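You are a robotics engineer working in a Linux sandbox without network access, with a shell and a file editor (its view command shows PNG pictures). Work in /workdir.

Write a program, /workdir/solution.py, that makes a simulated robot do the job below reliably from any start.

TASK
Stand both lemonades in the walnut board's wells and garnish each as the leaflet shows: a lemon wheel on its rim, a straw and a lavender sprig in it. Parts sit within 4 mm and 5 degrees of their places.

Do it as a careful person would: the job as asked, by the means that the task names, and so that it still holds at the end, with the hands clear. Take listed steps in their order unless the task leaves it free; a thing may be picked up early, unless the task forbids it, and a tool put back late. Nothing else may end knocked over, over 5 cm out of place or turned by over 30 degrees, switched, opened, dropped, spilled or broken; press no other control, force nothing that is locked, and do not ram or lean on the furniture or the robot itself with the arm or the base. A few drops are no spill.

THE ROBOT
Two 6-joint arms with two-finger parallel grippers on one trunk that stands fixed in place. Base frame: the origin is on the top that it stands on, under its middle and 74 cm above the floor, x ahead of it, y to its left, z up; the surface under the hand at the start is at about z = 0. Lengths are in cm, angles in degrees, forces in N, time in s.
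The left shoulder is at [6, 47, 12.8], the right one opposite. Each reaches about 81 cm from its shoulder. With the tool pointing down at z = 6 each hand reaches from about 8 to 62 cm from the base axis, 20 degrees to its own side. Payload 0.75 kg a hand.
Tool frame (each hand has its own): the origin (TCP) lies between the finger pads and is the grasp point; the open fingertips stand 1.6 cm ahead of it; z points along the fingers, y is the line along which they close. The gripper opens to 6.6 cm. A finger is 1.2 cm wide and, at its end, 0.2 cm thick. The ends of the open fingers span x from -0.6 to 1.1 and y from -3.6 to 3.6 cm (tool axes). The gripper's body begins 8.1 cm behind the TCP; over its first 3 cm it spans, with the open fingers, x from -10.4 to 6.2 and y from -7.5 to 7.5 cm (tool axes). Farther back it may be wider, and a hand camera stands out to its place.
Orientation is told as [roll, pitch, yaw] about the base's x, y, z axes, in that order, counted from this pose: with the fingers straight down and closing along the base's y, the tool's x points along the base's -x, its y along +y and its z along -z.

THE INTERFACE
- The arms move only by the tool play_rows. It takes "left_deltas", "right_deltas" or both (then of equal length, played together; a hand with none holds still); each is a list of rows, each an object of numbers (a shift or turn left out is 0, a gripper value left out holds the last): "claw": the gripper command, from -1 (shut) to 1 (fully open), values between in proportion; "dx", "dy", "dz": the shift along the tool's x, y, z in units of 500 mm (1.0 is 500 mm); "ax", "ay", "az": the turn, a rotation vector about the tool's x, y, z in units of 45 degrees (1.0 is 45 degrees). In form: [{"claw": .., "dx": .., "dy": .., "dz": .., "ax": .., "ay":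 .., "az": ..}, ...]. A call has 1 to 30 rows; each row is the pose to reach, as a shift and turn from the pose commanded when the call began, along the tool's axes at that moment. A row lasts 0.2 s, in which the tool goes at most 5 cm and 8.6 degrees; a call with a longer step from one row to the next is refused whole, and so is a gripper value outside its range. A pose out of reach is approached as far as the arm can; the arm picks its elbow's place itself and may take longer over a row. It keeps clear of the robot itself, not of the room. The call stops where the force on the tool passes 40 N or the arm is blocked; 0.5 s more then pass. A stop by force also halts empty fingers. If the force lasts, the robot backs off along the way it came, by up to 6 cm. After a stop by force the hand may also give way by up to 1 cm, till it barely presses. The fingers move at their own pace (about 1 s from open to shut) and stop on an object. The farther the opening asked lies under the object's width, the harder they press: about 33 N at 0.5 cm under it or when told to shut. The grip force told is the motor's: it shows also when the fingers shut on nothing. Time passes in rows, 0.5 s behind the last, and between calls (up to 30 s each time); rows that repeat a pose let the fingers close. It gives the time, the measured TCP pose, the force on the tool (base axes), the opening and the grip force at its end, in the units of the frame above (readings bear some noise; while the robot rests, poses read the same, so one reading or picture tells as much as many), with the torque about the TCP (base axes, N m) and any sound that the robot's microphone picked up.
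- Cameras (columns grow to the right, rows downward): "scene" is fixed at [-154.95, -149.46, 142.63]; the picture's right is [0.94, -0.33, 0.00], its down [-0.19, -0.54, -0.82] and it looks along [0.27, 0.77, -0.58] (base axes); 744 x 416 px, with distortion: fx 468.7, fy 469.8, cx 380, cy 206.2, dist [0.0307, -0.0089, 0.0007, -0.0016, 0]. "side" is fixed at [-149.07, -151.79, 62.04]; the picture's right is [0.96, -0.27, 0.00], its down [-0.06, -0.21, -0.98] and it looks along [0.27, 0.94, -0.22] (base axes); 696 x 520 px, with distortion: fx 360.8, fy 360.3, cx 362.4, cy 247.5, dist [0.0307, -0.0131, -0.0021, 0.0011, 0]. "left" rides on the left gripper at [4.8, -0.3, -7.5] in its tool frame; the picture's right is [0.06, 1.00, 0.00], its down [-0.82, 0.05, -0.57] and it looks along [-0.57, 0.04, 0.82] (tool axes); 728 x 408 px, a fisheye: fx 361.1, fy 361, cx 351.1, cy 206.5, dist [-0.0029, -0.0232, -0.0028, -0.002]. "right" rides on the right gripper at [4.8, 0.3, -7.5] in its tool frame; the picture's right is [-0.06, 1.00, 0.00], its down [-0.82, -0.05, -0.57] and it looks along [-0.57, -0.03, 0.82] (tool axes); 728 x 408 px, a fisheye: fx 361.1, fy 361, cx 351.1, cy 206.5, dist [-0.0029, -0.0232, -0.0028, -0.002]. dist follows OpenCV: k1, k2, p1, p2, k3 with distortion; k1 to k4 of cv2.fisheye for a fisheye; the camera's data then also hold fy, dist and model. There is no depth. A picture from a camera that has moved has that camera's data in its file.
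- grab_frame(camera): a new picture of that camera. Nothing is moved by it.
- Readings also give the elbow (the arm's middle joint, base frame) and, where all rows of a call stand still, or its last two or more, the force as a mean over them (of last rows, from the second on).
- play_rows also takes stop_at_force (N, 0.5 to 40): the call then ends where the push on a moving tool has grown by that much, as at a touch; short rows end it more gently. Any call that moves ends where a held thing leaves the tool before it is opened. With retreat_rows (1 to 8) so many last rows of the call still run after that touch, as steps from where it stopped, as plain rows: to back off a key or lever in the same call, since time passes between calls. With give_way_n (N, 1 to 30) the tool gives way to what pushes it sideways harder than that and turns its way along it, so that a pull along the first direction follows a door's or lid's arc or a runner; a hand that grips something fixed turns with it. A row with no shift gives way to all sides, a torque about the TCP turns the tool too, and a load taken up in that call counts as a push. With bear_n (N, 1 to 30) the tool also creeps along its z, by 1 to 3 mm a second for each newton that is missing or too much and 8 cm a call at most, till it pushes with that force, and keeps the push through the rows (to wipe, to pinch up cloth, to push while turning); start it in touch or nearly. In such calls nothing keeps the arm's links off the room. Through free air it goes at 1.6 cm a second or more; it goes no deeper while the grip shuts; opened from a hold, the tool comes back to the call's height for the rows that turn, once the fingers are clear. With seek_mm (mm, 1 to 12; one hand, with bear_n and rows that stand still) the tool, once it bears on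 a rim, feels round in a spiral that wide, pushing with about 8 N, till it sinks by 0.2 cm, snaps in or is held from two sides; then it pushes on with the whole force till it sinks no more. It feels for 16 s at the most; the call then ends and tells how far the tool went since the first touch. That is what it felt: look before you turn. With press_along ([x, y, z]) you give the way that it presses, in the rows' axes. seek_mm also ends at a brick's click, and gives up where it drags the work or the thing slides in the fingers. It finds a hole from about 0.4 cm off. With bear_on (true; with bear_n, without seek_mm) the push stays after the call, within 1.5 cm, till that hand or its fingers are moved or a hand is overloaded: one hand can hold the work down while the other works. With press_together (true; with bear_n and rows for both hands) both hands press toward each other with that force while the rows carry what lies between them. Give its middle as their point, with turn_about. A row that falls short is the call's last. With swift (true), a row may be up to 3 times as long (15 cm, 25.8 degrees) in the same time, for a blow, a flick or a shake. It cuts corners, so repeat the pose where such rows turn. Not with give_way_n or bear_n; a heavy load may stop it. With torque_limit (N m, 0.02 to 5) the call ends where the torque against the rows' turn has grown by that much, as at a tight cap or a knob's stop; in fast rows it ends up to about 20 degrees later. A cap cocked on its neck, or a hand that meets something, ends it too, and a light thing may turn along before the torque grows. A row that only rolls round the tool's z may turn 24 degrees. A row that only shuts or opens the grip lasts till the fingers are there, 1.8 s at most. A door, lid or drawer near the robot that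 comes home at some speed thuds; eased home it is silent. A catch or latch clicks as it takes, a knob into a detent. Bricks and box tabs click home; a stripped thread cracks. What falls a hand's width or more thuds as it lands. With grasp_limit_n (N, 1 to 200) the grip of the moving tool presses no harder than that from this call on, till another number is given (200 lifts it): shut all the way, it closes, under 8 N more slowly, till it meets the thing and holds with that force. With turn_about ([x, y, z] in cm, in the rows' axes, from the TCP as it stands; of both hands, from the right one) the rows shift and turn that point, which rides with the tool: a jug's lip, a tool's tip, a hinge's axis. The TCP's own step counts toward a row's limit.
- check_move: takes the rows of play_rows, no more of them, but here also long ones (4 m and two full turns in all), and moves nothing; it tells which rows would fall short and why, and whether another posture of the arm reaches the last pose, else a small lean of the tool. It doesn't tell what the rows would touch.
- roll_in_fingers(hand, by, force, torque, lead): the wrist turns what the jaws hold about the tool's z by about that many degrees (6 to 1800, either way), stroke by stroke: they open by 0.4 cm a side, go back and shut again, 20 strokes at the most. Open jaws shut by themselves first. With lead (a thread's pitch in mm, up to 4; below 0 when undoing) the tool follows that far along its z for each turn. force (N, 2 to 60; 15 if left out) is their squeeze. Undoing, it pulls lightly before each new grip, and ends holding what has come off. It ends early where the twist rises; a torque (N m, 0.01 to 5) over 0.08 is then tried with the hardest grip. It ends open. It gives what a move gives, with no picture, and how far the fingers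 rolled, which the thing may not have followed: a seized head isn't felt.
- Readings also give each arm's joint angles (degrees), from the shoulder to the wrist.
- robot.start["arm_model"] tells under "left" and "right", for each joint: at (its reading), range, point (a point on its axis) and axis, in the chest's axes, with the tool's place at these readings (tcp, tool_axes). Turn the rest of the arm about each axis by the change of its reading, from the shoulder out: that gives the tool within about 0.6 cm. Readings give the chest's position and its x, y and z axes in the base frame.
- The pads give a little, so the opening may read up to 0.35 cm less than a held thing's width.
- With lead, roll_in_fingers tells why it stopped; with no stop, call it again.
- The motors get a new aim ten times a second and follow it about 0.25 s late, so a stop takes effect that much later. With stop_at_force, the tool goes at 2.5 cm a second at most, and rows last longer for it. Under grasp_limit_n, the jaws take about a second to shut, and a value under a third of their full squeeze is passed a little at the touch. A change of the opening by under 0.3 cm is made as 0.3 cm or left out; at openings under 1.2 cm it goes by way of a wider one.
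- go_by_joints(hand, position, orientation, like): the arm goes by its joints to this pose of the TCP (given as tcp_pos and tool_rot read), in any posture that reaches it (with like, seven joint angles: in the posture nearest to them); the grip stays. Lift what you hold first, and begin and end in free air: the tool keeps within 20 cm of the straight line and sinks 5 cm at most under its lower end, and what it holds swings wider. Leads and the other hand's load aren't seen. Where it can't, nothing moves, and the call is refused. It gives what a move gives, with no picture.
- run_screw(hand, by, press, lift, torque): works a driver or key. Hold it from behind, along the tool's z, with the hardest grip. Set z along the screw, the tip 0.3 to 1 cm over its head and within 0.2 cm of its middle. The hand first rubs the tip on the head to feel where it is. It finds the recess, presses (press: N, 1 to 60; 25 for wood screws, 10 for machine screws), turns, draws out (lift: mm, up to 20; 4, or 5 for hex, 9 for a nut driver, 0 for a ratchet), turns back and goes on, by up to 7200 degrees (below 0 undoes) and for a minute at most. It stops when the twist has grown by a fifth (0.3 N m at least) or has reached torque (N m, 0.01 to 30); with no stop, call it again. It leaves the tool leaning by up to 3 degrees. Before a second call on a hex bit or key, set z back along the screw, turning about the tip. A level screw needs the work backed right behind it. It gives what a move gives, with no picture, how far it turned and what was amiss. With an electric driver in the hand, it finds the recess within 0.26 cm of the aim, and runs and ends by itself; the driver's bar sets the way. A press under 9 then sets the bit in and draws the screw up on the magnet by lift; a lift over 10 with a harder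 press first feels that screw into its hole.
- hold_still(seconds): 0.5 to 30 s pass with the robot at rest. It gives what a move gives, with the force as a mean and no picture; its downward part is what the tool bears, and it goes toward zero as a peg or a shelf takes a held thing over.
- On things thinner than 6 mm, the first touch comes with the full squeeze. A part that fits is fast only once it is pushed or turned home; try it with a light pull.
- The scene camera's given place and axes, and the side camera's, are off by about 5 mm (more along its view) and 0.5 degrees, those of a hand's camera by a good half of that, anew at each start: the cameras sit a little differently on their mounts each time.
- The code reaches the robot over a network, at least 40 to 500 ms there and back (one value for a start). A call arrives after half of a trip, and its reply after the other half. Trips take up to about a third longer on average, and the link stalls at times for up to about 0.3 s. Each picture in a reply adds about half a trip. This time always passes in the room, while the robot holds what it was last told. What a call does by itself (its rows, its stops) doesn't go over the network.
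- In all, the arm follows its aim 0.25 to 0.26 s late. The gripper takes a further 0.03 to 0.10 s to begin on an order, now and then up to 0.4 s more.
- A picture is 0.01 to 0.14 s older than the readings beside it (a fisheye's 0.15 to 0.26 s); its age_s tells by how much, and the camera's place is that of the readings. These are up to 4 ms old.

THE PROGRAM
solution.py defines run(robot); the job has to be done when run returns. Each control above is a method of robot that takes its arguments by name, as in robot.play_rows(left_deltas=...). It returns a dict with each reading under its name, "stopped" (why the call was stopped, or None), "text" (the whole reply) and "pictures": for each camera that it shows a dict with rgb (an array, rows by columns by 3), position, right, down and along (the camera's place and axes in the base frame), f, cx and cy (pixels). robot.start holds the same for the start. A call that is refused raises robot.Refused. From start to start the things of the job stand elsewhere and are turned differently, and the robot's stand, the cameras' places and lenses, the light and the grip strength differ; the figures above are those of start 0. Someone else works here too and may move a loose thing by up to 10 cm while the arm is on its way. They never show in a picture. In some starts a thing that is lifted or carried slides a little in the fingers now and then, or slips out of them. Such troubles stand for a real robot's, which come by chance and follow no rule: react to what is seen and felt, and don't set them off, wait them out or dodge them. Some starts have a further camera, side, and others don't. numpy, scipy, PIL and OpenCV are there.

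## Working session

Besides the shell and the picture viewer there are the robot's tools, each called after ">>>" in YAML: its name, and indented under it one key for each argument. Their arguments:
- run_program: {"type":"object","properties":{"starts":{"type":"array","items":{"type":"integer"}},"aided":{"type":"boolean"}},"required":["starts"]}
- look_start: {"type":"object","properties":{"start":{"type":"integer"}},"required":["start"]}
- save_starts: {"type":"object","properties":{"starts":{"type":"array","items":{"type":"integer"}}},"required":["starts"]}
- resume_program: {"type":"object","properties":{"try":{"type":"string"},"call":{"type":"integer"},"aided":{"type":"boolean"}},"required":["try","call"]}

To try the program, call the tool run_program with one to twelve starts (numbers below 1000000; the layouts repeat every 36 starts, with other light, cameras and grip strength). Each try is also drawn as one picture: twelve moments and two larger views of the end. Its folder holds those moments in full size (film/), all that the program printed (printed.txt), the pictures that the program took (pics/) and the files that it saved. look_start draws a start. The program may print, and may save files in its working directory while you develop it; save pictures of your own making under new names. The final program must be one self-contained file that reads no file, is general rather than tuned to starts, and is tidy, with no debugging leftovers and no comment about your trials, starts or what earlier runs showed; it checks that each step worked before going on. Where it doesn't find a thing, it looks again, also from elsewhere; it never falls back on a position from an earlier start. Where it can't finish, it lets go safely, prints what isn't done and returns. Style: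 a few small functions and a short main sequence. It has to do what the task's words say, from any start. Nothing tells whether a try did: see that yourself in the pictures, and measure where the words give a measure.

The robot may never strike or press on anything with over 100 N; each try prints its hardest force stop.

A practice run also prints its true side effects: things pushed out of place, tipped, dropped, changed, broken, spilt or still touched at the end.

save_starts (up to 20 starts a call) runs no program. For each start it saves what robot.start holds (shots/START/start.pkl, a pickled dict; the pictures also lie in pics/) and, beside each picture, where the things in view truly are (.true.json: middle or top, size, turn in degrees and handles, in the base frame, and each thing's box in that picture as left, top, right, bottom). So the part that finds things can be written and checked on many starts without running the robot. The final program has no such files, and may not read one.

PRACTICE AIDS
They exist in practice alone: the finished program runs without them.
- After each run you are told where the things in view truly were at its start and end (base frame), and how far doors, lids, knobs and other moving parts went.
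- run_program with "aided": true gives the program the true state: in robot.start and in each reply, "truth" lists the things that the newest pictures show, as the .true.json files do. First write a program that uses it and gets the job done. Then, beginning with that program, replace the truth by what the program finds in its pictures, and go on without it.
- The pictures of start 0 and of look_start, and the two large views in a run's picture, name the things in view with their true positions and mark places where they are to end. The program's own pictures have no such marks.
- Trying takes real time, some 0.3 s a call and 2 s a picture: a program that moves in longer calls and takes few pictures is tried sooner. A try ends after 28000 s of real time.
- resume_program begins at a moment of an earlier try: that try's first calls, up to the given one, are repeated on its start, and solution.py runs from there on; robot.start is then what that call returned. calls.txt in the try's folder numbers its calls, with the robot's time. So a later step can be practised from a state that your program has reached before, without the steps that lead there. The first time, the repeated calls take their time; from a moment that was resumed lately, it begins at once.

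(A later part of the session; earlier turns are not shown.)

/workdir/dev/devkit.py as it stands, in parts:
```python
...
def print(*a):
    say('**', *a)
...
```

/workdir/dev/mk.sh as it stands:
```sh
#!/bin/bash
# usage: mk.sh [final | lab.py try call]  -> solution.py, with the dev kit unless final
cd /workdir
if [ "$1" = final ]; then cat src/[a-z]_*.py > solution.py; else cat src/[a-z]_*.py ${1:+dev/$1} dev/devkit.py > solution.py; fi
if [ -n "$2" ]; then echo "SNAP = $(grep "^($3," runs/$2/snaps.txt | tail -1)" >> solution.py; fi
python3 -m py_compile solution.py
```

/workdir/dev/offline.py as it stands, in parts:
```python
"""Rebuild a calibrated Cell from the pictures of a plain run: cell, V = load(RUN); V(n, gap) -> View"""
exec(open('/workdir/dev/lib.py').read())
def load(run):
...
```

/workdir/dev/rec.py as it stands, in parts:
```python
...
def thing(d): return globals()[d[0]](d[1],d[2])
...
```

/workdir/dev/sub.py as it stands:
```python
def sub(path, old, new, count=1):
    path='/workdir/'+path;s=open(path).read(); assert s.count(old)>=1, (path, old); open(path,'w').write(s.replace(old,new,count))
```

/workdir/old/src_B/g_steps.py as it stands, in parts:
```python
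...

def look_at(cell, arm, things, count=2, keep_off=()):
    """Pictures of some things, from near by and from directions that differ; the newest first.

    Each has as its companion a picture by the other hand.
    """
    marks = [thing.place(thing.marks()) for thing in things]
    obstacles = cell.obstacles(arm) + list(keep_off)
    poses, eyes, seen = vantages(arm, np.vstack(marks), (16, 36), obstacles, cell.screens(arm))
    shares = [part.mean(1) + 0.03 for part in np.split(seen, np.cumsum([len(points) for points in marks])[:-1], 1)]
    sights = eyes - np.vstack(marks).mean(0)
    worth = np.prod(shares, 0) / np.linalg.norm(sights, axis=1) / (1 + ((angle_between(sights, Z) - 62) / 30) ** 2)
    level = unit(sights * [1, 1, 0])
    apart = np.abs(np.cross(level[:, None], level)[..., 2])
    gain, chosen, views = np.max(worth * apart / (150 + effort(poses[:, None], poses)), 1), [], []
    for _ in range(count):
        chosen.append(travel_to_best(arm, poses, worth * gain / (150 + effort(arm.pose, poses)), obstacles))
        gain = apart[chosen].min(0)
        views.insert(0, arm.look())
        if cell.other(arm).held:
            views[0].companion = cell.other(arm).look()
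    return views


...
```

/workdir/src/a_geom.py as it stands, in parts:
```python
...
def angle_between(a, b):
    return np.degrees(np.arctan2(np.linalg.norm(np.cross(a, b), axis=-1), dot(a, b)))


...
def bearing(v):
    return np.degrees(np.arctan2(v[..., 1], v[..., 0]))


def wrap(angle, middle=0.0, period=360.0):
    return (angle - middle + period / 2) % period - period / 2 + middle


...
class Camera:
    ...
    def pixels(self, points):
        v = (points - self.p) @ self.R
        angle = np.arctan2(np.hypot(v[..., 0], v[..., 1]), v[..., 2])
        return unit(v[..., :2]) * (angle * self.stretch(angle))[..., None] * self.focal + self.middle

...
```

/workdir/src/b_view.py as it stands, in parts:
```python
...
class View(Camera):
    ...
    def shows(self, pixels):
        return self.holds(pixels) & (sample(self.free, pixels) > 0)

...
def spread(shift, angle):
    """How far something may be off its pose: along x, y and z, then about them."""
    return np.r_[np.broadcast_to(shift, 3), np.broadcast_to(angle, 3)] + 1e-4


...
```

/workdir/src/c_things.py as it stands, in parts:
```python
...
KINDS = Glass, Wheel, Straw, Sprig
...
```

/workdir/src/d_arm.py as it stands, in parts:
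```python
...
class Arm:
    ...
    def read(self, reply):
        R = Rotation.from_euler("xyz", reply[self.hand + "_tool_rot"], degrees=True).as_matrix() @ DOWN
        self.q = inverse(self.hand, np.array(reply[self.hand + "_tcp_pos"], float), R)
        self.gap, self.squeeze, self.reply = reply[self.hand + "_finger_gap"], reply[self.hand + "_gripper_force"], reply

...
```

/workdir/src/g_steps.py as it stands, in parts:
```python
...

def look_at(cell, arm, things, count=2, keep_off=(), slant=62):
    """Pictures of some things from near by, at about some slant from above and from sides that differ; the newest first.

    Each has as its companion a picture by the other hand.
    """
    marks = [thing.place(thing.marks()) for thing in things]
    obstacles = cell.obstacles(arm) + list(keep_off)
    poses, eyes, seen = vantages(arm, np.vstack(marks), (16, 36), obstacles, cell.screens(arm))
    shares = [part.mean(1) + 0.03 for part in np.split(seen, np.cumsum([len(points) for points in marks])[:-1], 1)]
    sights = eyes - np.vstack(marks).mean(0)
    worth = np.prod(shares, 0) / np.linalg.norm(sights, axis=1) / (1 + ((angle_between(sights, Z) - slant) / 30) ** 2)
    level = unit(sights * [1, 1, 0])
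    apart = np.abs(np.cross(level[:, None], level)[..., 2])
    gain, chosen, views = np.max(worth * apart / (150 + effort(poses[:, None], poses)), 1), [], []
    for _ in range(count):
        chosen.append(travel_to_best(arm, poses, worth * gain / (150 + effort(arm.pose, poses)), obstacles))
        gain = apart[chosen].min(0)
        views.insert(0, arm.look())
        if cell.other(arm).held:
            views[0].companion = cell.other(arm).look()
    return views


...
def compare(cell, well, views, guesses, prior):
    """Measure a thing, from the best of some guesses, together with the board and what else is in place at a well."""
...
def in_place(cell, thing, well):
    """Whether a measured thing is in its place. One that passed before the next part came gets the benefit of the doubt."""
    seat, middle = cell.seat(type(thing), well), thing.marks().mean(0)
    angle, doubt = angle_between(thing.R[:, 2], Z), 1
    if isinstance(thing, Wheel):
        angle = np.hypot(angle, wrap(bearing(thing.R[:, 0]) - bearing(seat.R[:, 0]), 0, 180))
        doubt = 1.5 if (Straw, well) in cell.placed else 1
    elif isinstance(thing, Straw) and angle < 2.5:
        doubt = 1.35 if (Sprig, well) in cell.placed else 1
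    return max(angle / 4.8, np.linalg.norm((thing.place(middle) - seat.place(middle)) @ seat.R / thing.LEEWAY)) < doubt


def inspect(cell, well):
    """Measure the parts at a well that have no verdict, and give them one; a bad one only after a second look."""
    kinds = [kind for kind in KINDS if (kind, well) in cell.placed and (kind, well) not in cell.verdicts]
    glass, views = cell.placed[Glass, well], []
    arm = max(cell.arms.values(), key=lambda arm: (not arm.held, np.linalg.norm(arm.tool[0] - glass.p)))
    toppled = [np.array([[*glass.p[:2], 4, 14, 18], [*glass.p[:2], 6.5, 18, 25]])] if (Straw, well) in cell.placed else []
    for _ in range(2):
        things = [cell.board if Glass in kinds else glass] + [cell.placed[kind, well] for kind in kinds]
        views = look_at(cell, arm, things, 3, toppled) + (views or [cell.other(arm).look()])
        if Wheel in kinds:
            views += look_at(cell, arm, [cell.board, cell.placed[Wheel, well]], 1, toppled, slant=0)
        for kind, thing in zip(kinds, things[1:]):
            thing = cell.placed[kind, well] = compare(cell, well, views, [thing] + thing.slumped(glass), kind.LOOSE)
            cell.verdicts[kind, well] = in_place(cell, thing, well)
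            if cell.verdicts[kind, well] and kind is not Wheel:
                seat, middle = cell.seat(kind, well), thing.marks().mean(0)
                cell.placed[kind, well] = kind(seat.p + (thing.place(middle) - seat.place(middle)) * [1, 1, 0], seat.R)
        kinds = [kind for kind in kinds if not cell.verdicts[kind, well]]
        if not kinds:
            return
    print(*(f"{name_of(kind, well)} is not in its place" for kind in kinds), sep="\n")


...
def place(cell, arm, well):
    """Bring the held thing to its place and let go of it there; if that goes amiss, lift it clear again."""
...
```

```bash
cd /workdir; cat > /tmp/e3.py <<'EOF'
import sys; sys.path.insert(0,'/workdir/dev')
from sub import sub
sub('src/g_steps.py','''def look_at(cell, arm, things, count=2, keep_off=(), slant=62):
    """Pictures of some things from near by, at about some slant from above and from sides that differ; the newest first.
''','''def look_at(cell, arm, things, count=2, keep_off=()):
    """Pictures of some things, from near by and from directions that differ; the newest first.
''')
sub('src/g_steps.py','(angle_between(sights, Z) - slant) / 30','(angle_between(sights, Z) - 62) / 30')
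sub('src/g_steps.py','''        if Wheel in kinds:
            views += look_at(cell, arm, [cell.board, cell.placed[Wheel, well]], 1, toppled, slant=0)
''','')
EOF
python3 /tmp/e3.py
cat > /tmp/t2.py <<'EOF'
exec(open('/workdir/dev/offline.py').read())
for n in sys.argv[1:]:
    cell,V=load('085_start'+n)
    for kind in KINDS:
        for well in (0, 1):
            cell.placed[kind, well] = cell.seat(kind, well); cell.verdicts[kind, well] = True
    ks=V.keys[-110:];hand=[glob.glob(f'/workdir/runs/085_start{n}/pics/{k}_*.png')[0][-8] for k in ks]
    for i in range(len(ks)-3):
        if hand[i]==hand[i+1]==hand[i+2]!=hand[i+3]:
            views=[V(k) for k in ks[i:i+4]]
            if min(np.linalg.norm(a.p-b.p) for a,b in zip(views[:2],views[1:3]))<6: continue
            for well in (0,1):
                seat=cell.seat(Wheel,well)
                if not all(v.shows(v.pixels(seat.place(seat.MARKS))).mean()>.7 and np.linalg.norm(v.p-seat.p)<40 for v in views[:3]): continue
                cell.verdicts.pop((Wheel,well));out=[]
                try:
                    for yaw in (0.8,2.5,4):
                        t=compare(cell,well,views,[seat],spread(0.6,(0.8,0.8,yaw)));out.append('%5.1f'%wrap(bearing(t.R[:,0])-bearing(seat.R[:,0]),0,180))
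                    print(n,ks[i],well,*out,'tilt %.1f'%angle_between(t.R[:,2],Z),(t.place(0*Z)-cell.seat(Wheel,well).place(0*Z))@seat.R,flush=True)
                except Trouble as e: print(n,ks[i],well,e)
                cell.verdicts[Wheel,well]=True
EOF
(timeout 550 python3 /tmp/t2.py 59 61 64 65 69 > /tmp/o1.txt 2>&1 &  timeout 550 python3 /tmp/t2.py 38 57 60 47 71 > /tmp/o2.txt 2>&1; wait); cat /tmp/o1.txt /tmp/o2.txt
```

```text
59 796 1   1.0   5.0   5.2 tilt 0.1 [0.02 0.18 0.09]
59 1045 1   0.6   1.3   1.4 tilt 0.1 [0.03 0.08 0.1 ]
59 1150 0  -0.5  -1.1  -1.5 tilt 0.4 [-0.1  -0.06  0.06]
59 1166 0  -0.8  -3.1  -3.9 tilt 0.3 [-0.12  0.17  0.07]
59 1166 1   1.1   2.7   3.1 tilt 0.9 [ 0.05 -0.04  0.18]
59 1181 1  -0.4  -1.0  -0.8 tilt 0.5 [-0.09  0.09  0.03]
61 945 1   0.2   4.7   5.4 tilt 0.5 [ 0.11 -0.07  0.09]
61 1046 0  -0.4  -1.3  -1.2 tilt 0.2 [-0.36  0.1   0.3 ]
61 1046 1   0.6   0.9   0.9 tilt 0.7 [ 0.09 -0.1   0.06]
61 1191 1   0.9   1.6   1.8 tilt 0.5 [ 0.08 -0.2   0.22]
61 1309 0  -0.3  -1.0  -1.1 tilt 0.2 [-0.04  0.1   0.1 ]
61 1324 1   1.1   5.9   6.9 tilt 0.4 [0.19 0.07 0.15]
64 707 0   1.5   2.4   3.6 tilt 0.5 [0.02 0.07 0.09]
64 822 0  -0.3  -0.8  -0.9 tilt 0.7 [0.03 0.01 0.09]
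64 919 1   0.7   1.6   1.4 tilt 0.3 [ 0.03 -0.03  0.09]
64 1021 1  -0.2  -0.6  -0.5 tilt 0.3 [ 0.1  -0.01  0.07]
64 1123 0  -0.3  -1.5   0.4 tilt 0.8 [-0.02 -0.05  0.12]
64 1138 0   0.6   1.9   2.6 tilt 0.4 [-0.01  0.07  0.1 ]
64 1138 1   0.3   6.5   2.2 tilt 0.1 [0.26 0.13 0.17]
64 1153 1   1.3   2.5   2.6 tilt 0.1 [0.2  0.1  0.08]
65 855 1  -0.3  -1.0  -1.0 tilt 0.2 [0.09 0.13 0.07]
65 1127 1   2.2   6.0   8.5 tilt 1.2 [-0.03  0.32  0.02]
65 1229 0   0.1   0.0   0.1 tilt 0.5 [-0.01  0.07  0.02]
65 1244 0   0.9   2.1   2.4 tilt 1.1 [-0.09 -0.04  0.09]
65 1260 1   0.5   1.8   2.6 tilt 0.5 [0.11 0.12 0.04]
69 739 0  -0.7  -1.1  -0.1 tilt 0.4 [-0.06 -0.13  0.05]
69 847 0  -0.1  -0.4  -0.6 tilt 0.5 [-0.02 -0.1   0.06]
69 942 1   0.1   0.3   0.1 tilt 0.3 [-0.07 -0.05  0.15]
69 1042 0  -0.9  -2.0  -2.2 tilt 0.1 [-0.   -0.03  0.14]
69 1042 1  -0.9  -2.0  -2.1 tilt 0.5 [0.15 0.01 0.05]
69 1149 0  -0.4  -2.4  -2.7 tilt 1.2 [ 0.08 -0.15  0.11]
69 1163 0  -0.5  -0.7  -0.6 tilt 0.1 [0.04 0.03 0.24]
69 1178 1   0.3   2.0   2.9 tilt 0.4 [0.15 0.   0.13]
38 608 1  -0.1  -0.2  -0.1 tilt 1.2 [ 0.1  -0.07  0.12]
38 709 0  -1.8  -3.1  -3.2 tilt 0.2 [-0.12 -0.04  0.04]
38 709 1   0.3   1.8   2.1 tilt 0.5 [-0.04 -0.08  0.11]
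38 807 1  -0.2  -0.1  -0.1 tilt 0.4 [ 0.03 -0.15  0.06]
38 916 0  -0.6  -2.8  -3.1 tilt 0.2 [ 0.13 -0.04  0.27]
38 916 1  -0.8  -1.6  -1.8 tilt 0.8 [ 0.19 -0.1   0.07]
38 1027 0  -0.5  -1.2  -1.2 tilt 0.1 [ 0.11 -0.11  0.18]
38 1042 0  -0.9  -1.7  -1.7 tilt 0.1 [ 0.05 -0.15  0.04]
38 1057 1   0.5   0.9   0.9 tilt 1.6 [ 0.09 -0.12  0.21]
57 551 0  -0.2  -1.2  -1.4 tilt 0.6 [-0.08 -0.17  0.17]
57 551 1  -0.8  -1.3  -1.4 tilt 1.1 [-0.03  0.05  0.02]
57 650 0   0.1  -4.6  -5.4 tilt 0.7 [-0.08  0.02  0.1 ]
57 754 1   0.1   0.4   0.5 tilt 0.2 [-0.12  0.05 -0.02]
57 864 1  -0.6  -0.9  -1.0 tilt 0.2 [ 0.04 -0.08  0.07]
57 973 0   0.3   1.0   1.0 tilt 0.8 [ 0.02 -0.21  0.15]
57 987 0  -0.7  -2.2  -2.5 tilt 0.6 [-0.03 -0.19  0.18]
57 1002 0  -0.7  -2.4  -2.7 tilt 0.2 [-0.06 -0.17  0.03]
57 1015 1  -0.0   1.9  -0.2 tilt 0.4 [-0.1   0.01  0.17]
60 544 1   1.9   4.5   4.7 tilt 0.7 [ 0.06 -0.11  0.04]
60 640 0  -1.5  -2.3  -3.0 tilt 0.8 [-0.01 -0.1   0.03]
60 736 1   0.4   1.1   1.2 tilt 0.1 [ 0.05 -0.04  0.19]
60 838 1   1.3   3.1   3.4 tilt 0.2 [ 0.14 -0.04  0.03]
60 943 0  -0.3  -0.4  -0.4 tilt 0.6 [ 0.04 -0.14  0.13]
60 957 0   0.6   1.0   1.0 tilt 1.1 [-0.04 -0.15  0.17]
60 972 1   0.3   0.7   0.8 tilt 0.4 [ 0.08 -0.04  0.23]
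47 573 1   0.2   0.0   1.0 tilt 1.0 [-0.   -0.06  0.02]
47 678 0  -1.0  -4.1  -4.2 tilt 0.6 [0.02 0.08 0.08]
47 781 1   1.4   2.4   2.0 tilt 0.1 [0.03 0.04 0.16]
47 886 0  -0.4  -0.8  -0.9 tilt 0.3 [ 0.11 -0.11  0.1 ]
47 886 1   0.2   1.8   0.6 tilt 1.3 [ 0.19 -0.04  0.12]
47 989 0   0.4   0.9   1.0 tilt 1.2 [ 0.04 -0.21  0.13]
47 1003 0  -0.0   0.0  -0.0 tilt 0.4 [ 0.1  -0.13  0.12]
47 1018 1  -0.0   2.8   3.0 tilt 0.7 [-0.02 -0.12  0.1 ]
71 568 1  -0.3  -1.7  -1.7 tilt 0.7 [0.11 0.03 0.07]
71 667 0   0.5   0.9   0.3 tilt 1.0 [-0.02 -0.01  0.07]
71 770 1   0.9   2.8   3.0 tilt 0.3 [0.07 0.08 0.06]
71 874 1  -0.9  -2.7  -2.9 tilt 0.2 [0.15 0.06 0.02]
71 990 0  -0.8  -1.4  -1.4 tilt 0.4 [ 0.07 -0.05  0.11]
71 1004 0  -0.6  -1.1  -1.2 tilt 0.5 [ 0.07 -0.08  0.11]
71 1004 1   1.2   2.2   1.9 tilt 1.1 [0.09 0.02 0.13]
71 1018 1   1.3   3.5   4.3 tilt 0.5 [0.18 0.03 0.11]
```

```bash
cd /workdir; cat > /tmp/e4.py <<'EOF'
import sys; sys.path.insert(0,'/workdir/dev')
from sub import sub
sub('src/g_steps.py','''        angle = np.hypot(angle, wrap(bearing(thing.R[:, 0]) - bearing(seat.R[:, 0]), 0, 180))
''','''        twist = wrap(bearing(thing.R[:, 0]) - bearing(seat.R[:, 0]), 0, 180)
        angle = np.hypot(angle, 0.6 * twist)  # pictures tell a twist only roughly
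''')
sub('src/g_steps.py','''    return max(angle / 4.8, np.linalg.norm((thing.place(middle) - seat.place(middle)) @ seat.R / thing.LEEWAY)) < doubt
''','''    return angle < 4.8 and np.linalg.norm((thing.place(middle) - seat.place(middle)) @ seat.R / thing.LEEWAY) < doubt
''')
EOF
python3 /tmp/e4.py; diff -r old/src_B src | grep '^[<>]' | cut -c1-150; (python3 dev/smoke.py 3 27 > /tmp/s1.txt 2>&1 & python3 dev/smoke.py 8 22 > /tmp/s2.txt 2>&1; wait); cat /tmp/s1.txt /tmp/s2.txt | cut -c1-400
```

```text
<     shuts toward GAP with FORCE and lifts it by LIFT; it may slide down by SLIDES. To set it: SEAT is the place of its
<     origin (outward, back, up) from the middle of a glass's foot; the hand comes from one of SIDES, at their COSTS,
<     halts at STAGES off that place and lets go DROP above it; it has to end within LEEWAY.
>     shuts toward GAP with FORCE, lifts it by LIFT and carries it at PACE; it is then known to within HELD, but may
>     slide down by SLIDES. To set it: SEAT is the place of its origin (outward, back, up) from the middle of a glass's
>     foot; the hand comes from one of SIDES, at their COSTS, halts at STAGES off that place and lets go DROP above it;
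>     it is then known to within LOOSE, and has to be within LEEWAY.
<     GRIP, FUZZ, TURNS, LOOSE = 0.0, 0.025, [np.eye(3)], spread(0.6, 3)
<     WIDE, FORCE, TILTS, SLIDES, HARMS, COSTS = 3.0, 200, [0], [0], 0, 0
>     GRIP, FUZZ, TURNS, HELD, LOOSE = 0.0, 0.025, [np.eye(3)], spread(0.6, 3), spread(0.6, 3)
>     WIDE, FORCE, PACE, TILTS, SLIDES, HARMS, COSTS = 3.0, 200, 2.0, [0], [0], 0, 0
<     HAND, WIDE, PITCHES, GAP, LIFT, SLIDES = "left", OPEN, (30, 22, 38, 46), 4.9, 4.5, (0, 1.3, 2.6)
>     HAND, WIDE, PITCHES, GAP, LIFT, PACE, SLIDES = "left", OPEN, (30, 22, 38, 46), 4.9, 4.5, 1.0, (0, 1.3, 2.6)
<     """A lemon wheel about its middle, with y across its faces and the slit downward."""
>     """A lemon wheel about its middle, with y across its faces and the slit downward.
> 
>     It is soft, so it is carried lightly and held FIRM only to push it onto the rim.
>     """
<     GRIP, TURNS, TILTS, LOOSE = 1.7, about(Z, np.array([-60, 0, 60])), (0, -8, 8, -15, 15), spread(0.6, 0.8)
>     GRIP, TURNS, TILTS = 1.7, about(Z, np.array([-60, 0, 60])), (0, -8, 8, -15, 15)
>     HELD, LOOSE = spread(0.6, 0.8), spread(0.6, (0.8, 0.8, 4))
<     HAND, PITCHES, FORCE, GAP, LIFT = "right", (35, 28, 42, 20, 50, 10, 58, 0), 2, 0, 4.5
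>     HAND, PITCHES, FORCE, FIRM, GAP, LIFT = "right", (35, 28, 42, 20, 50, 10, 58, 0), 2, 5, 0, 4.5
<                 arm.move(*corners, step=2.0 if arm.held else 3.0)
>                 arm.move(*corners, step=arm.held.PACE if arm.held else 3.0)
>     def way_out(self, thing, well):
>         """Shifts that lift a thing for a well clear of where it is. A stick that leans by the wheel is eased off it."""
>         axis = thing.R[:, 2]
>         if (type(thing), well) not in self.placed:
>             return [thing.LIFT * axis]
>         outward, back = self.offset(well, [X, Y]) @ (thing.p - self.placed[Glass, well].p)
>         aside = self.offset(well, (-0.6, 0.5 * np.sign(back), 0)) * (isinstance(thing, Stick) and outward > 1)
>         return [aside + 2.5 * axis, aside + thing.STAGES[:, 2].max() * axis]
> 
<             for guess in [old] + spot_board(view)]
<     fit = max(fits, key=quality)
>             for guess in [old] + spot_board(view) if np.linalg.norm(guess.p - old.p) < 13]
>     fit = max(fits, key=lambda fit: fit.hits.sum())
<     if quality(fit) > 0.35 and np.abs(new.place(Board.WELLS) - old.place(Board.WELLS)).max() > 0.7:
>     moved = np.abs(new.place(Board.WELLS) - old.place(Board.WELLS)).max()
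>     if fit.hits.sum() > 60 and quality(fit) > 0.35 and moved > 0.7:
< def compare(cell, well, views, guesses):
> def compare(cell, well, views, guesses, prior):
<     others, watching, prior = [cell.board] + [cell.placed[key] for key in keys], [WATCHING] * len(views), guesses[0].LOOSE
>     others, watching = [cell.board] + [cell.placed[key] for key in keys], [WATCHING] * len(views)
<         angle = np.hypot(angle, wrap(bearing(thing.R[:, 0]) - bearing(seat.R[:, 0]), 0, 180))
>         twist = wrap(bearing(thing.R[:, 0]) - bearing(seat.R[:, 0]), 0, 180)
>         angle = np.hypot(angle, 0.6 * twist)  # pictures tell a twist only roughly
<     return max(angle / 4.8, np.linalg.norm((thing.place(middle) - seat.place(middle)) @ seat.R / thing.LEEWAY)) < doubt
>     return angle < 4.8 and np.linalg.norm((thing.place(middle) - seat.place(middle)) @ seat.R / thing.LEEWAY) < doubt
<             thing = cell.placed[kind, well] = compare(cell, well, views, [thing] + thing.slumped(glass))
>             thing = cell.placed[kind, well] = compare(cell, well, views, [thing] + thing.slumped(glass), kind.LOOSE)
< def grasps_for(cell, arm, thing, well, lift, obstacles):
> def grasps_for(cell, arm, thing, well, obstacles):
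<     way, whim = [lift * thing.R[:, 2]], cell.setbacks[kind, well]
>     way, whim = cell.way_out(thing, well), cell.setbacks[kind, well]
< def take(cell, arm, known, well, lift, prior):
> def take(cell, arm, known, well, prior):
<     grasps, spare = grasps_for(cell, arm, thing, well, lift, cell.obstacles(arm, known)), SIDE[arm.hand] * Y
>     grasps, lift = grasps_for(cell, arm, thing, well, cell.obstacles(arm, known)), cell.way_out(thing, well)[-1]
<     ways = [[backed(pose, 9), *shifted(np.array([backed(pose, 9), pose, shifted(pose, lift * thing.R[:, 2])]), spare)]
>     ways = [[backed(pose, 9), *shifted(np.array([backed(pose, 9), pose, shifted(pose, lift)]), SIDE[arm.hand] * Y)]
>     way = [shifted(arm.pose, by) for by in cell.way_out(thing, well)]
<     arm.held, arm.origin = grasp.held, (shifted(arm.pose, lift * thing.R[:, 2]), arm.pose)
<     arm.move(arm.origin[0], step=0.6)
>     arm.held, arm.origin = grasp.held, (way[-1], arm.pose)
>     arm.move(*way, step=0.6)
<         lift, prior = kind.STAGES[:, 2].max(), kind.LOOSE
>         prior = kind.LOOSE
<         lift, prior = kind.LIFT, kind.SPREAD
>         prior = kind.SPREAD
<     grasps = [grasps_for(cell, arm, thing, well, lift, cell.obstacles(arm, thing)) for arm, thing in options]
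>     grasps = [grasps_for(cell, arm, thing, well, cell.obstacles(arm, thing)) for arm, thing in options]
<     take(cell, *options[np.argmin(costs)], well, lift, prior)
>     take(cell, *options[np.argmin(costs)], well, prior)
<     thing = compare(cell, well, views + [views[0].companion], guesses)
>     thing = compare(cell, well, views + [views[0].companion], guesses, thing.HELD)
>     if kind is Wheel:
>         arm.grip(kind.GAP, kind.GAP, force=kind.FIRM)
<     stick = compare(cell, well, views + [before], [arm.held.carried(*arm.tool)])
>     stick = compare(cell, well, views + [before], [arm.held.carried(*arm.tool)], kind.HELD)
3 | placed 8 ok 8 setbacks 0 t 974 calls 645 pics 184 cpu 48 | straw w0 z20.9 apart 8 dist [18, 27] elev [4, 2] [1.0, 1.0] | straw w0 z20.8 apart 32 dist [19, 20] elev [5, -2] [1.0, 1.0] | straw w1 z20.3 apart 33 dist [20, 18] elev [0, -4] [1.0, 1.0] | lavend w1 z23.8 apart 32 dist [21, 20] elev [-8, -14] [1.0, 1.0]
27 | placed 8 ok 8 setbacks 0 t 964 calls 647 pics 184 cpu 54 | straw w0 z20.9 apart 10 dist [16, 17] elev [7, 6] [1.0, 1.0] | lemon  w1 z17.1 apart 28 dist [23, 20] elev [35, 44] [1.0, 1.0] | straw w1 z20.3 apart 31 dist [20, 18] elev [30, 37] [1.0, 1.0] | lavend w1 z23.6 apart 33 dist [18, 16] elev [22, 30] [1.0, 0.9]
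8 | placed 8 ok 8 setbacks 0 t 1017 calls 656 pics 184 cpu 53
22 | placed 8 ok 8 setbacks 0 t 953 calls 640 pics 184 cpu 51 | straw w0 z20.9 apart 29 dist [21, 28] elev [7, -3] [1.0, 1.0] | straw w1 z20.8 apart 33 dist [22, 18] elev [5, -8] [1.0, 1.0] | lavend w0 z24.2 apart 15 dist [19, 19] elev [-8, -7] [1.0, 1.0] | straw w0 z20.3 apart 32 dist [17, 17] elev [10, -4] [1.0, 1.0] | lavend w0 z23.8 apart 31 dist [17, 19] elev [0, -15] [1.0, 1.0]
```

```bash
cd /workdir; dev/mk.sh final; cp solution.py old/final_C.py; cp -r src old/src_C; wc -l solution.py; awk 'length>125' solution.py | head
```

```text
1700 solution.py
```

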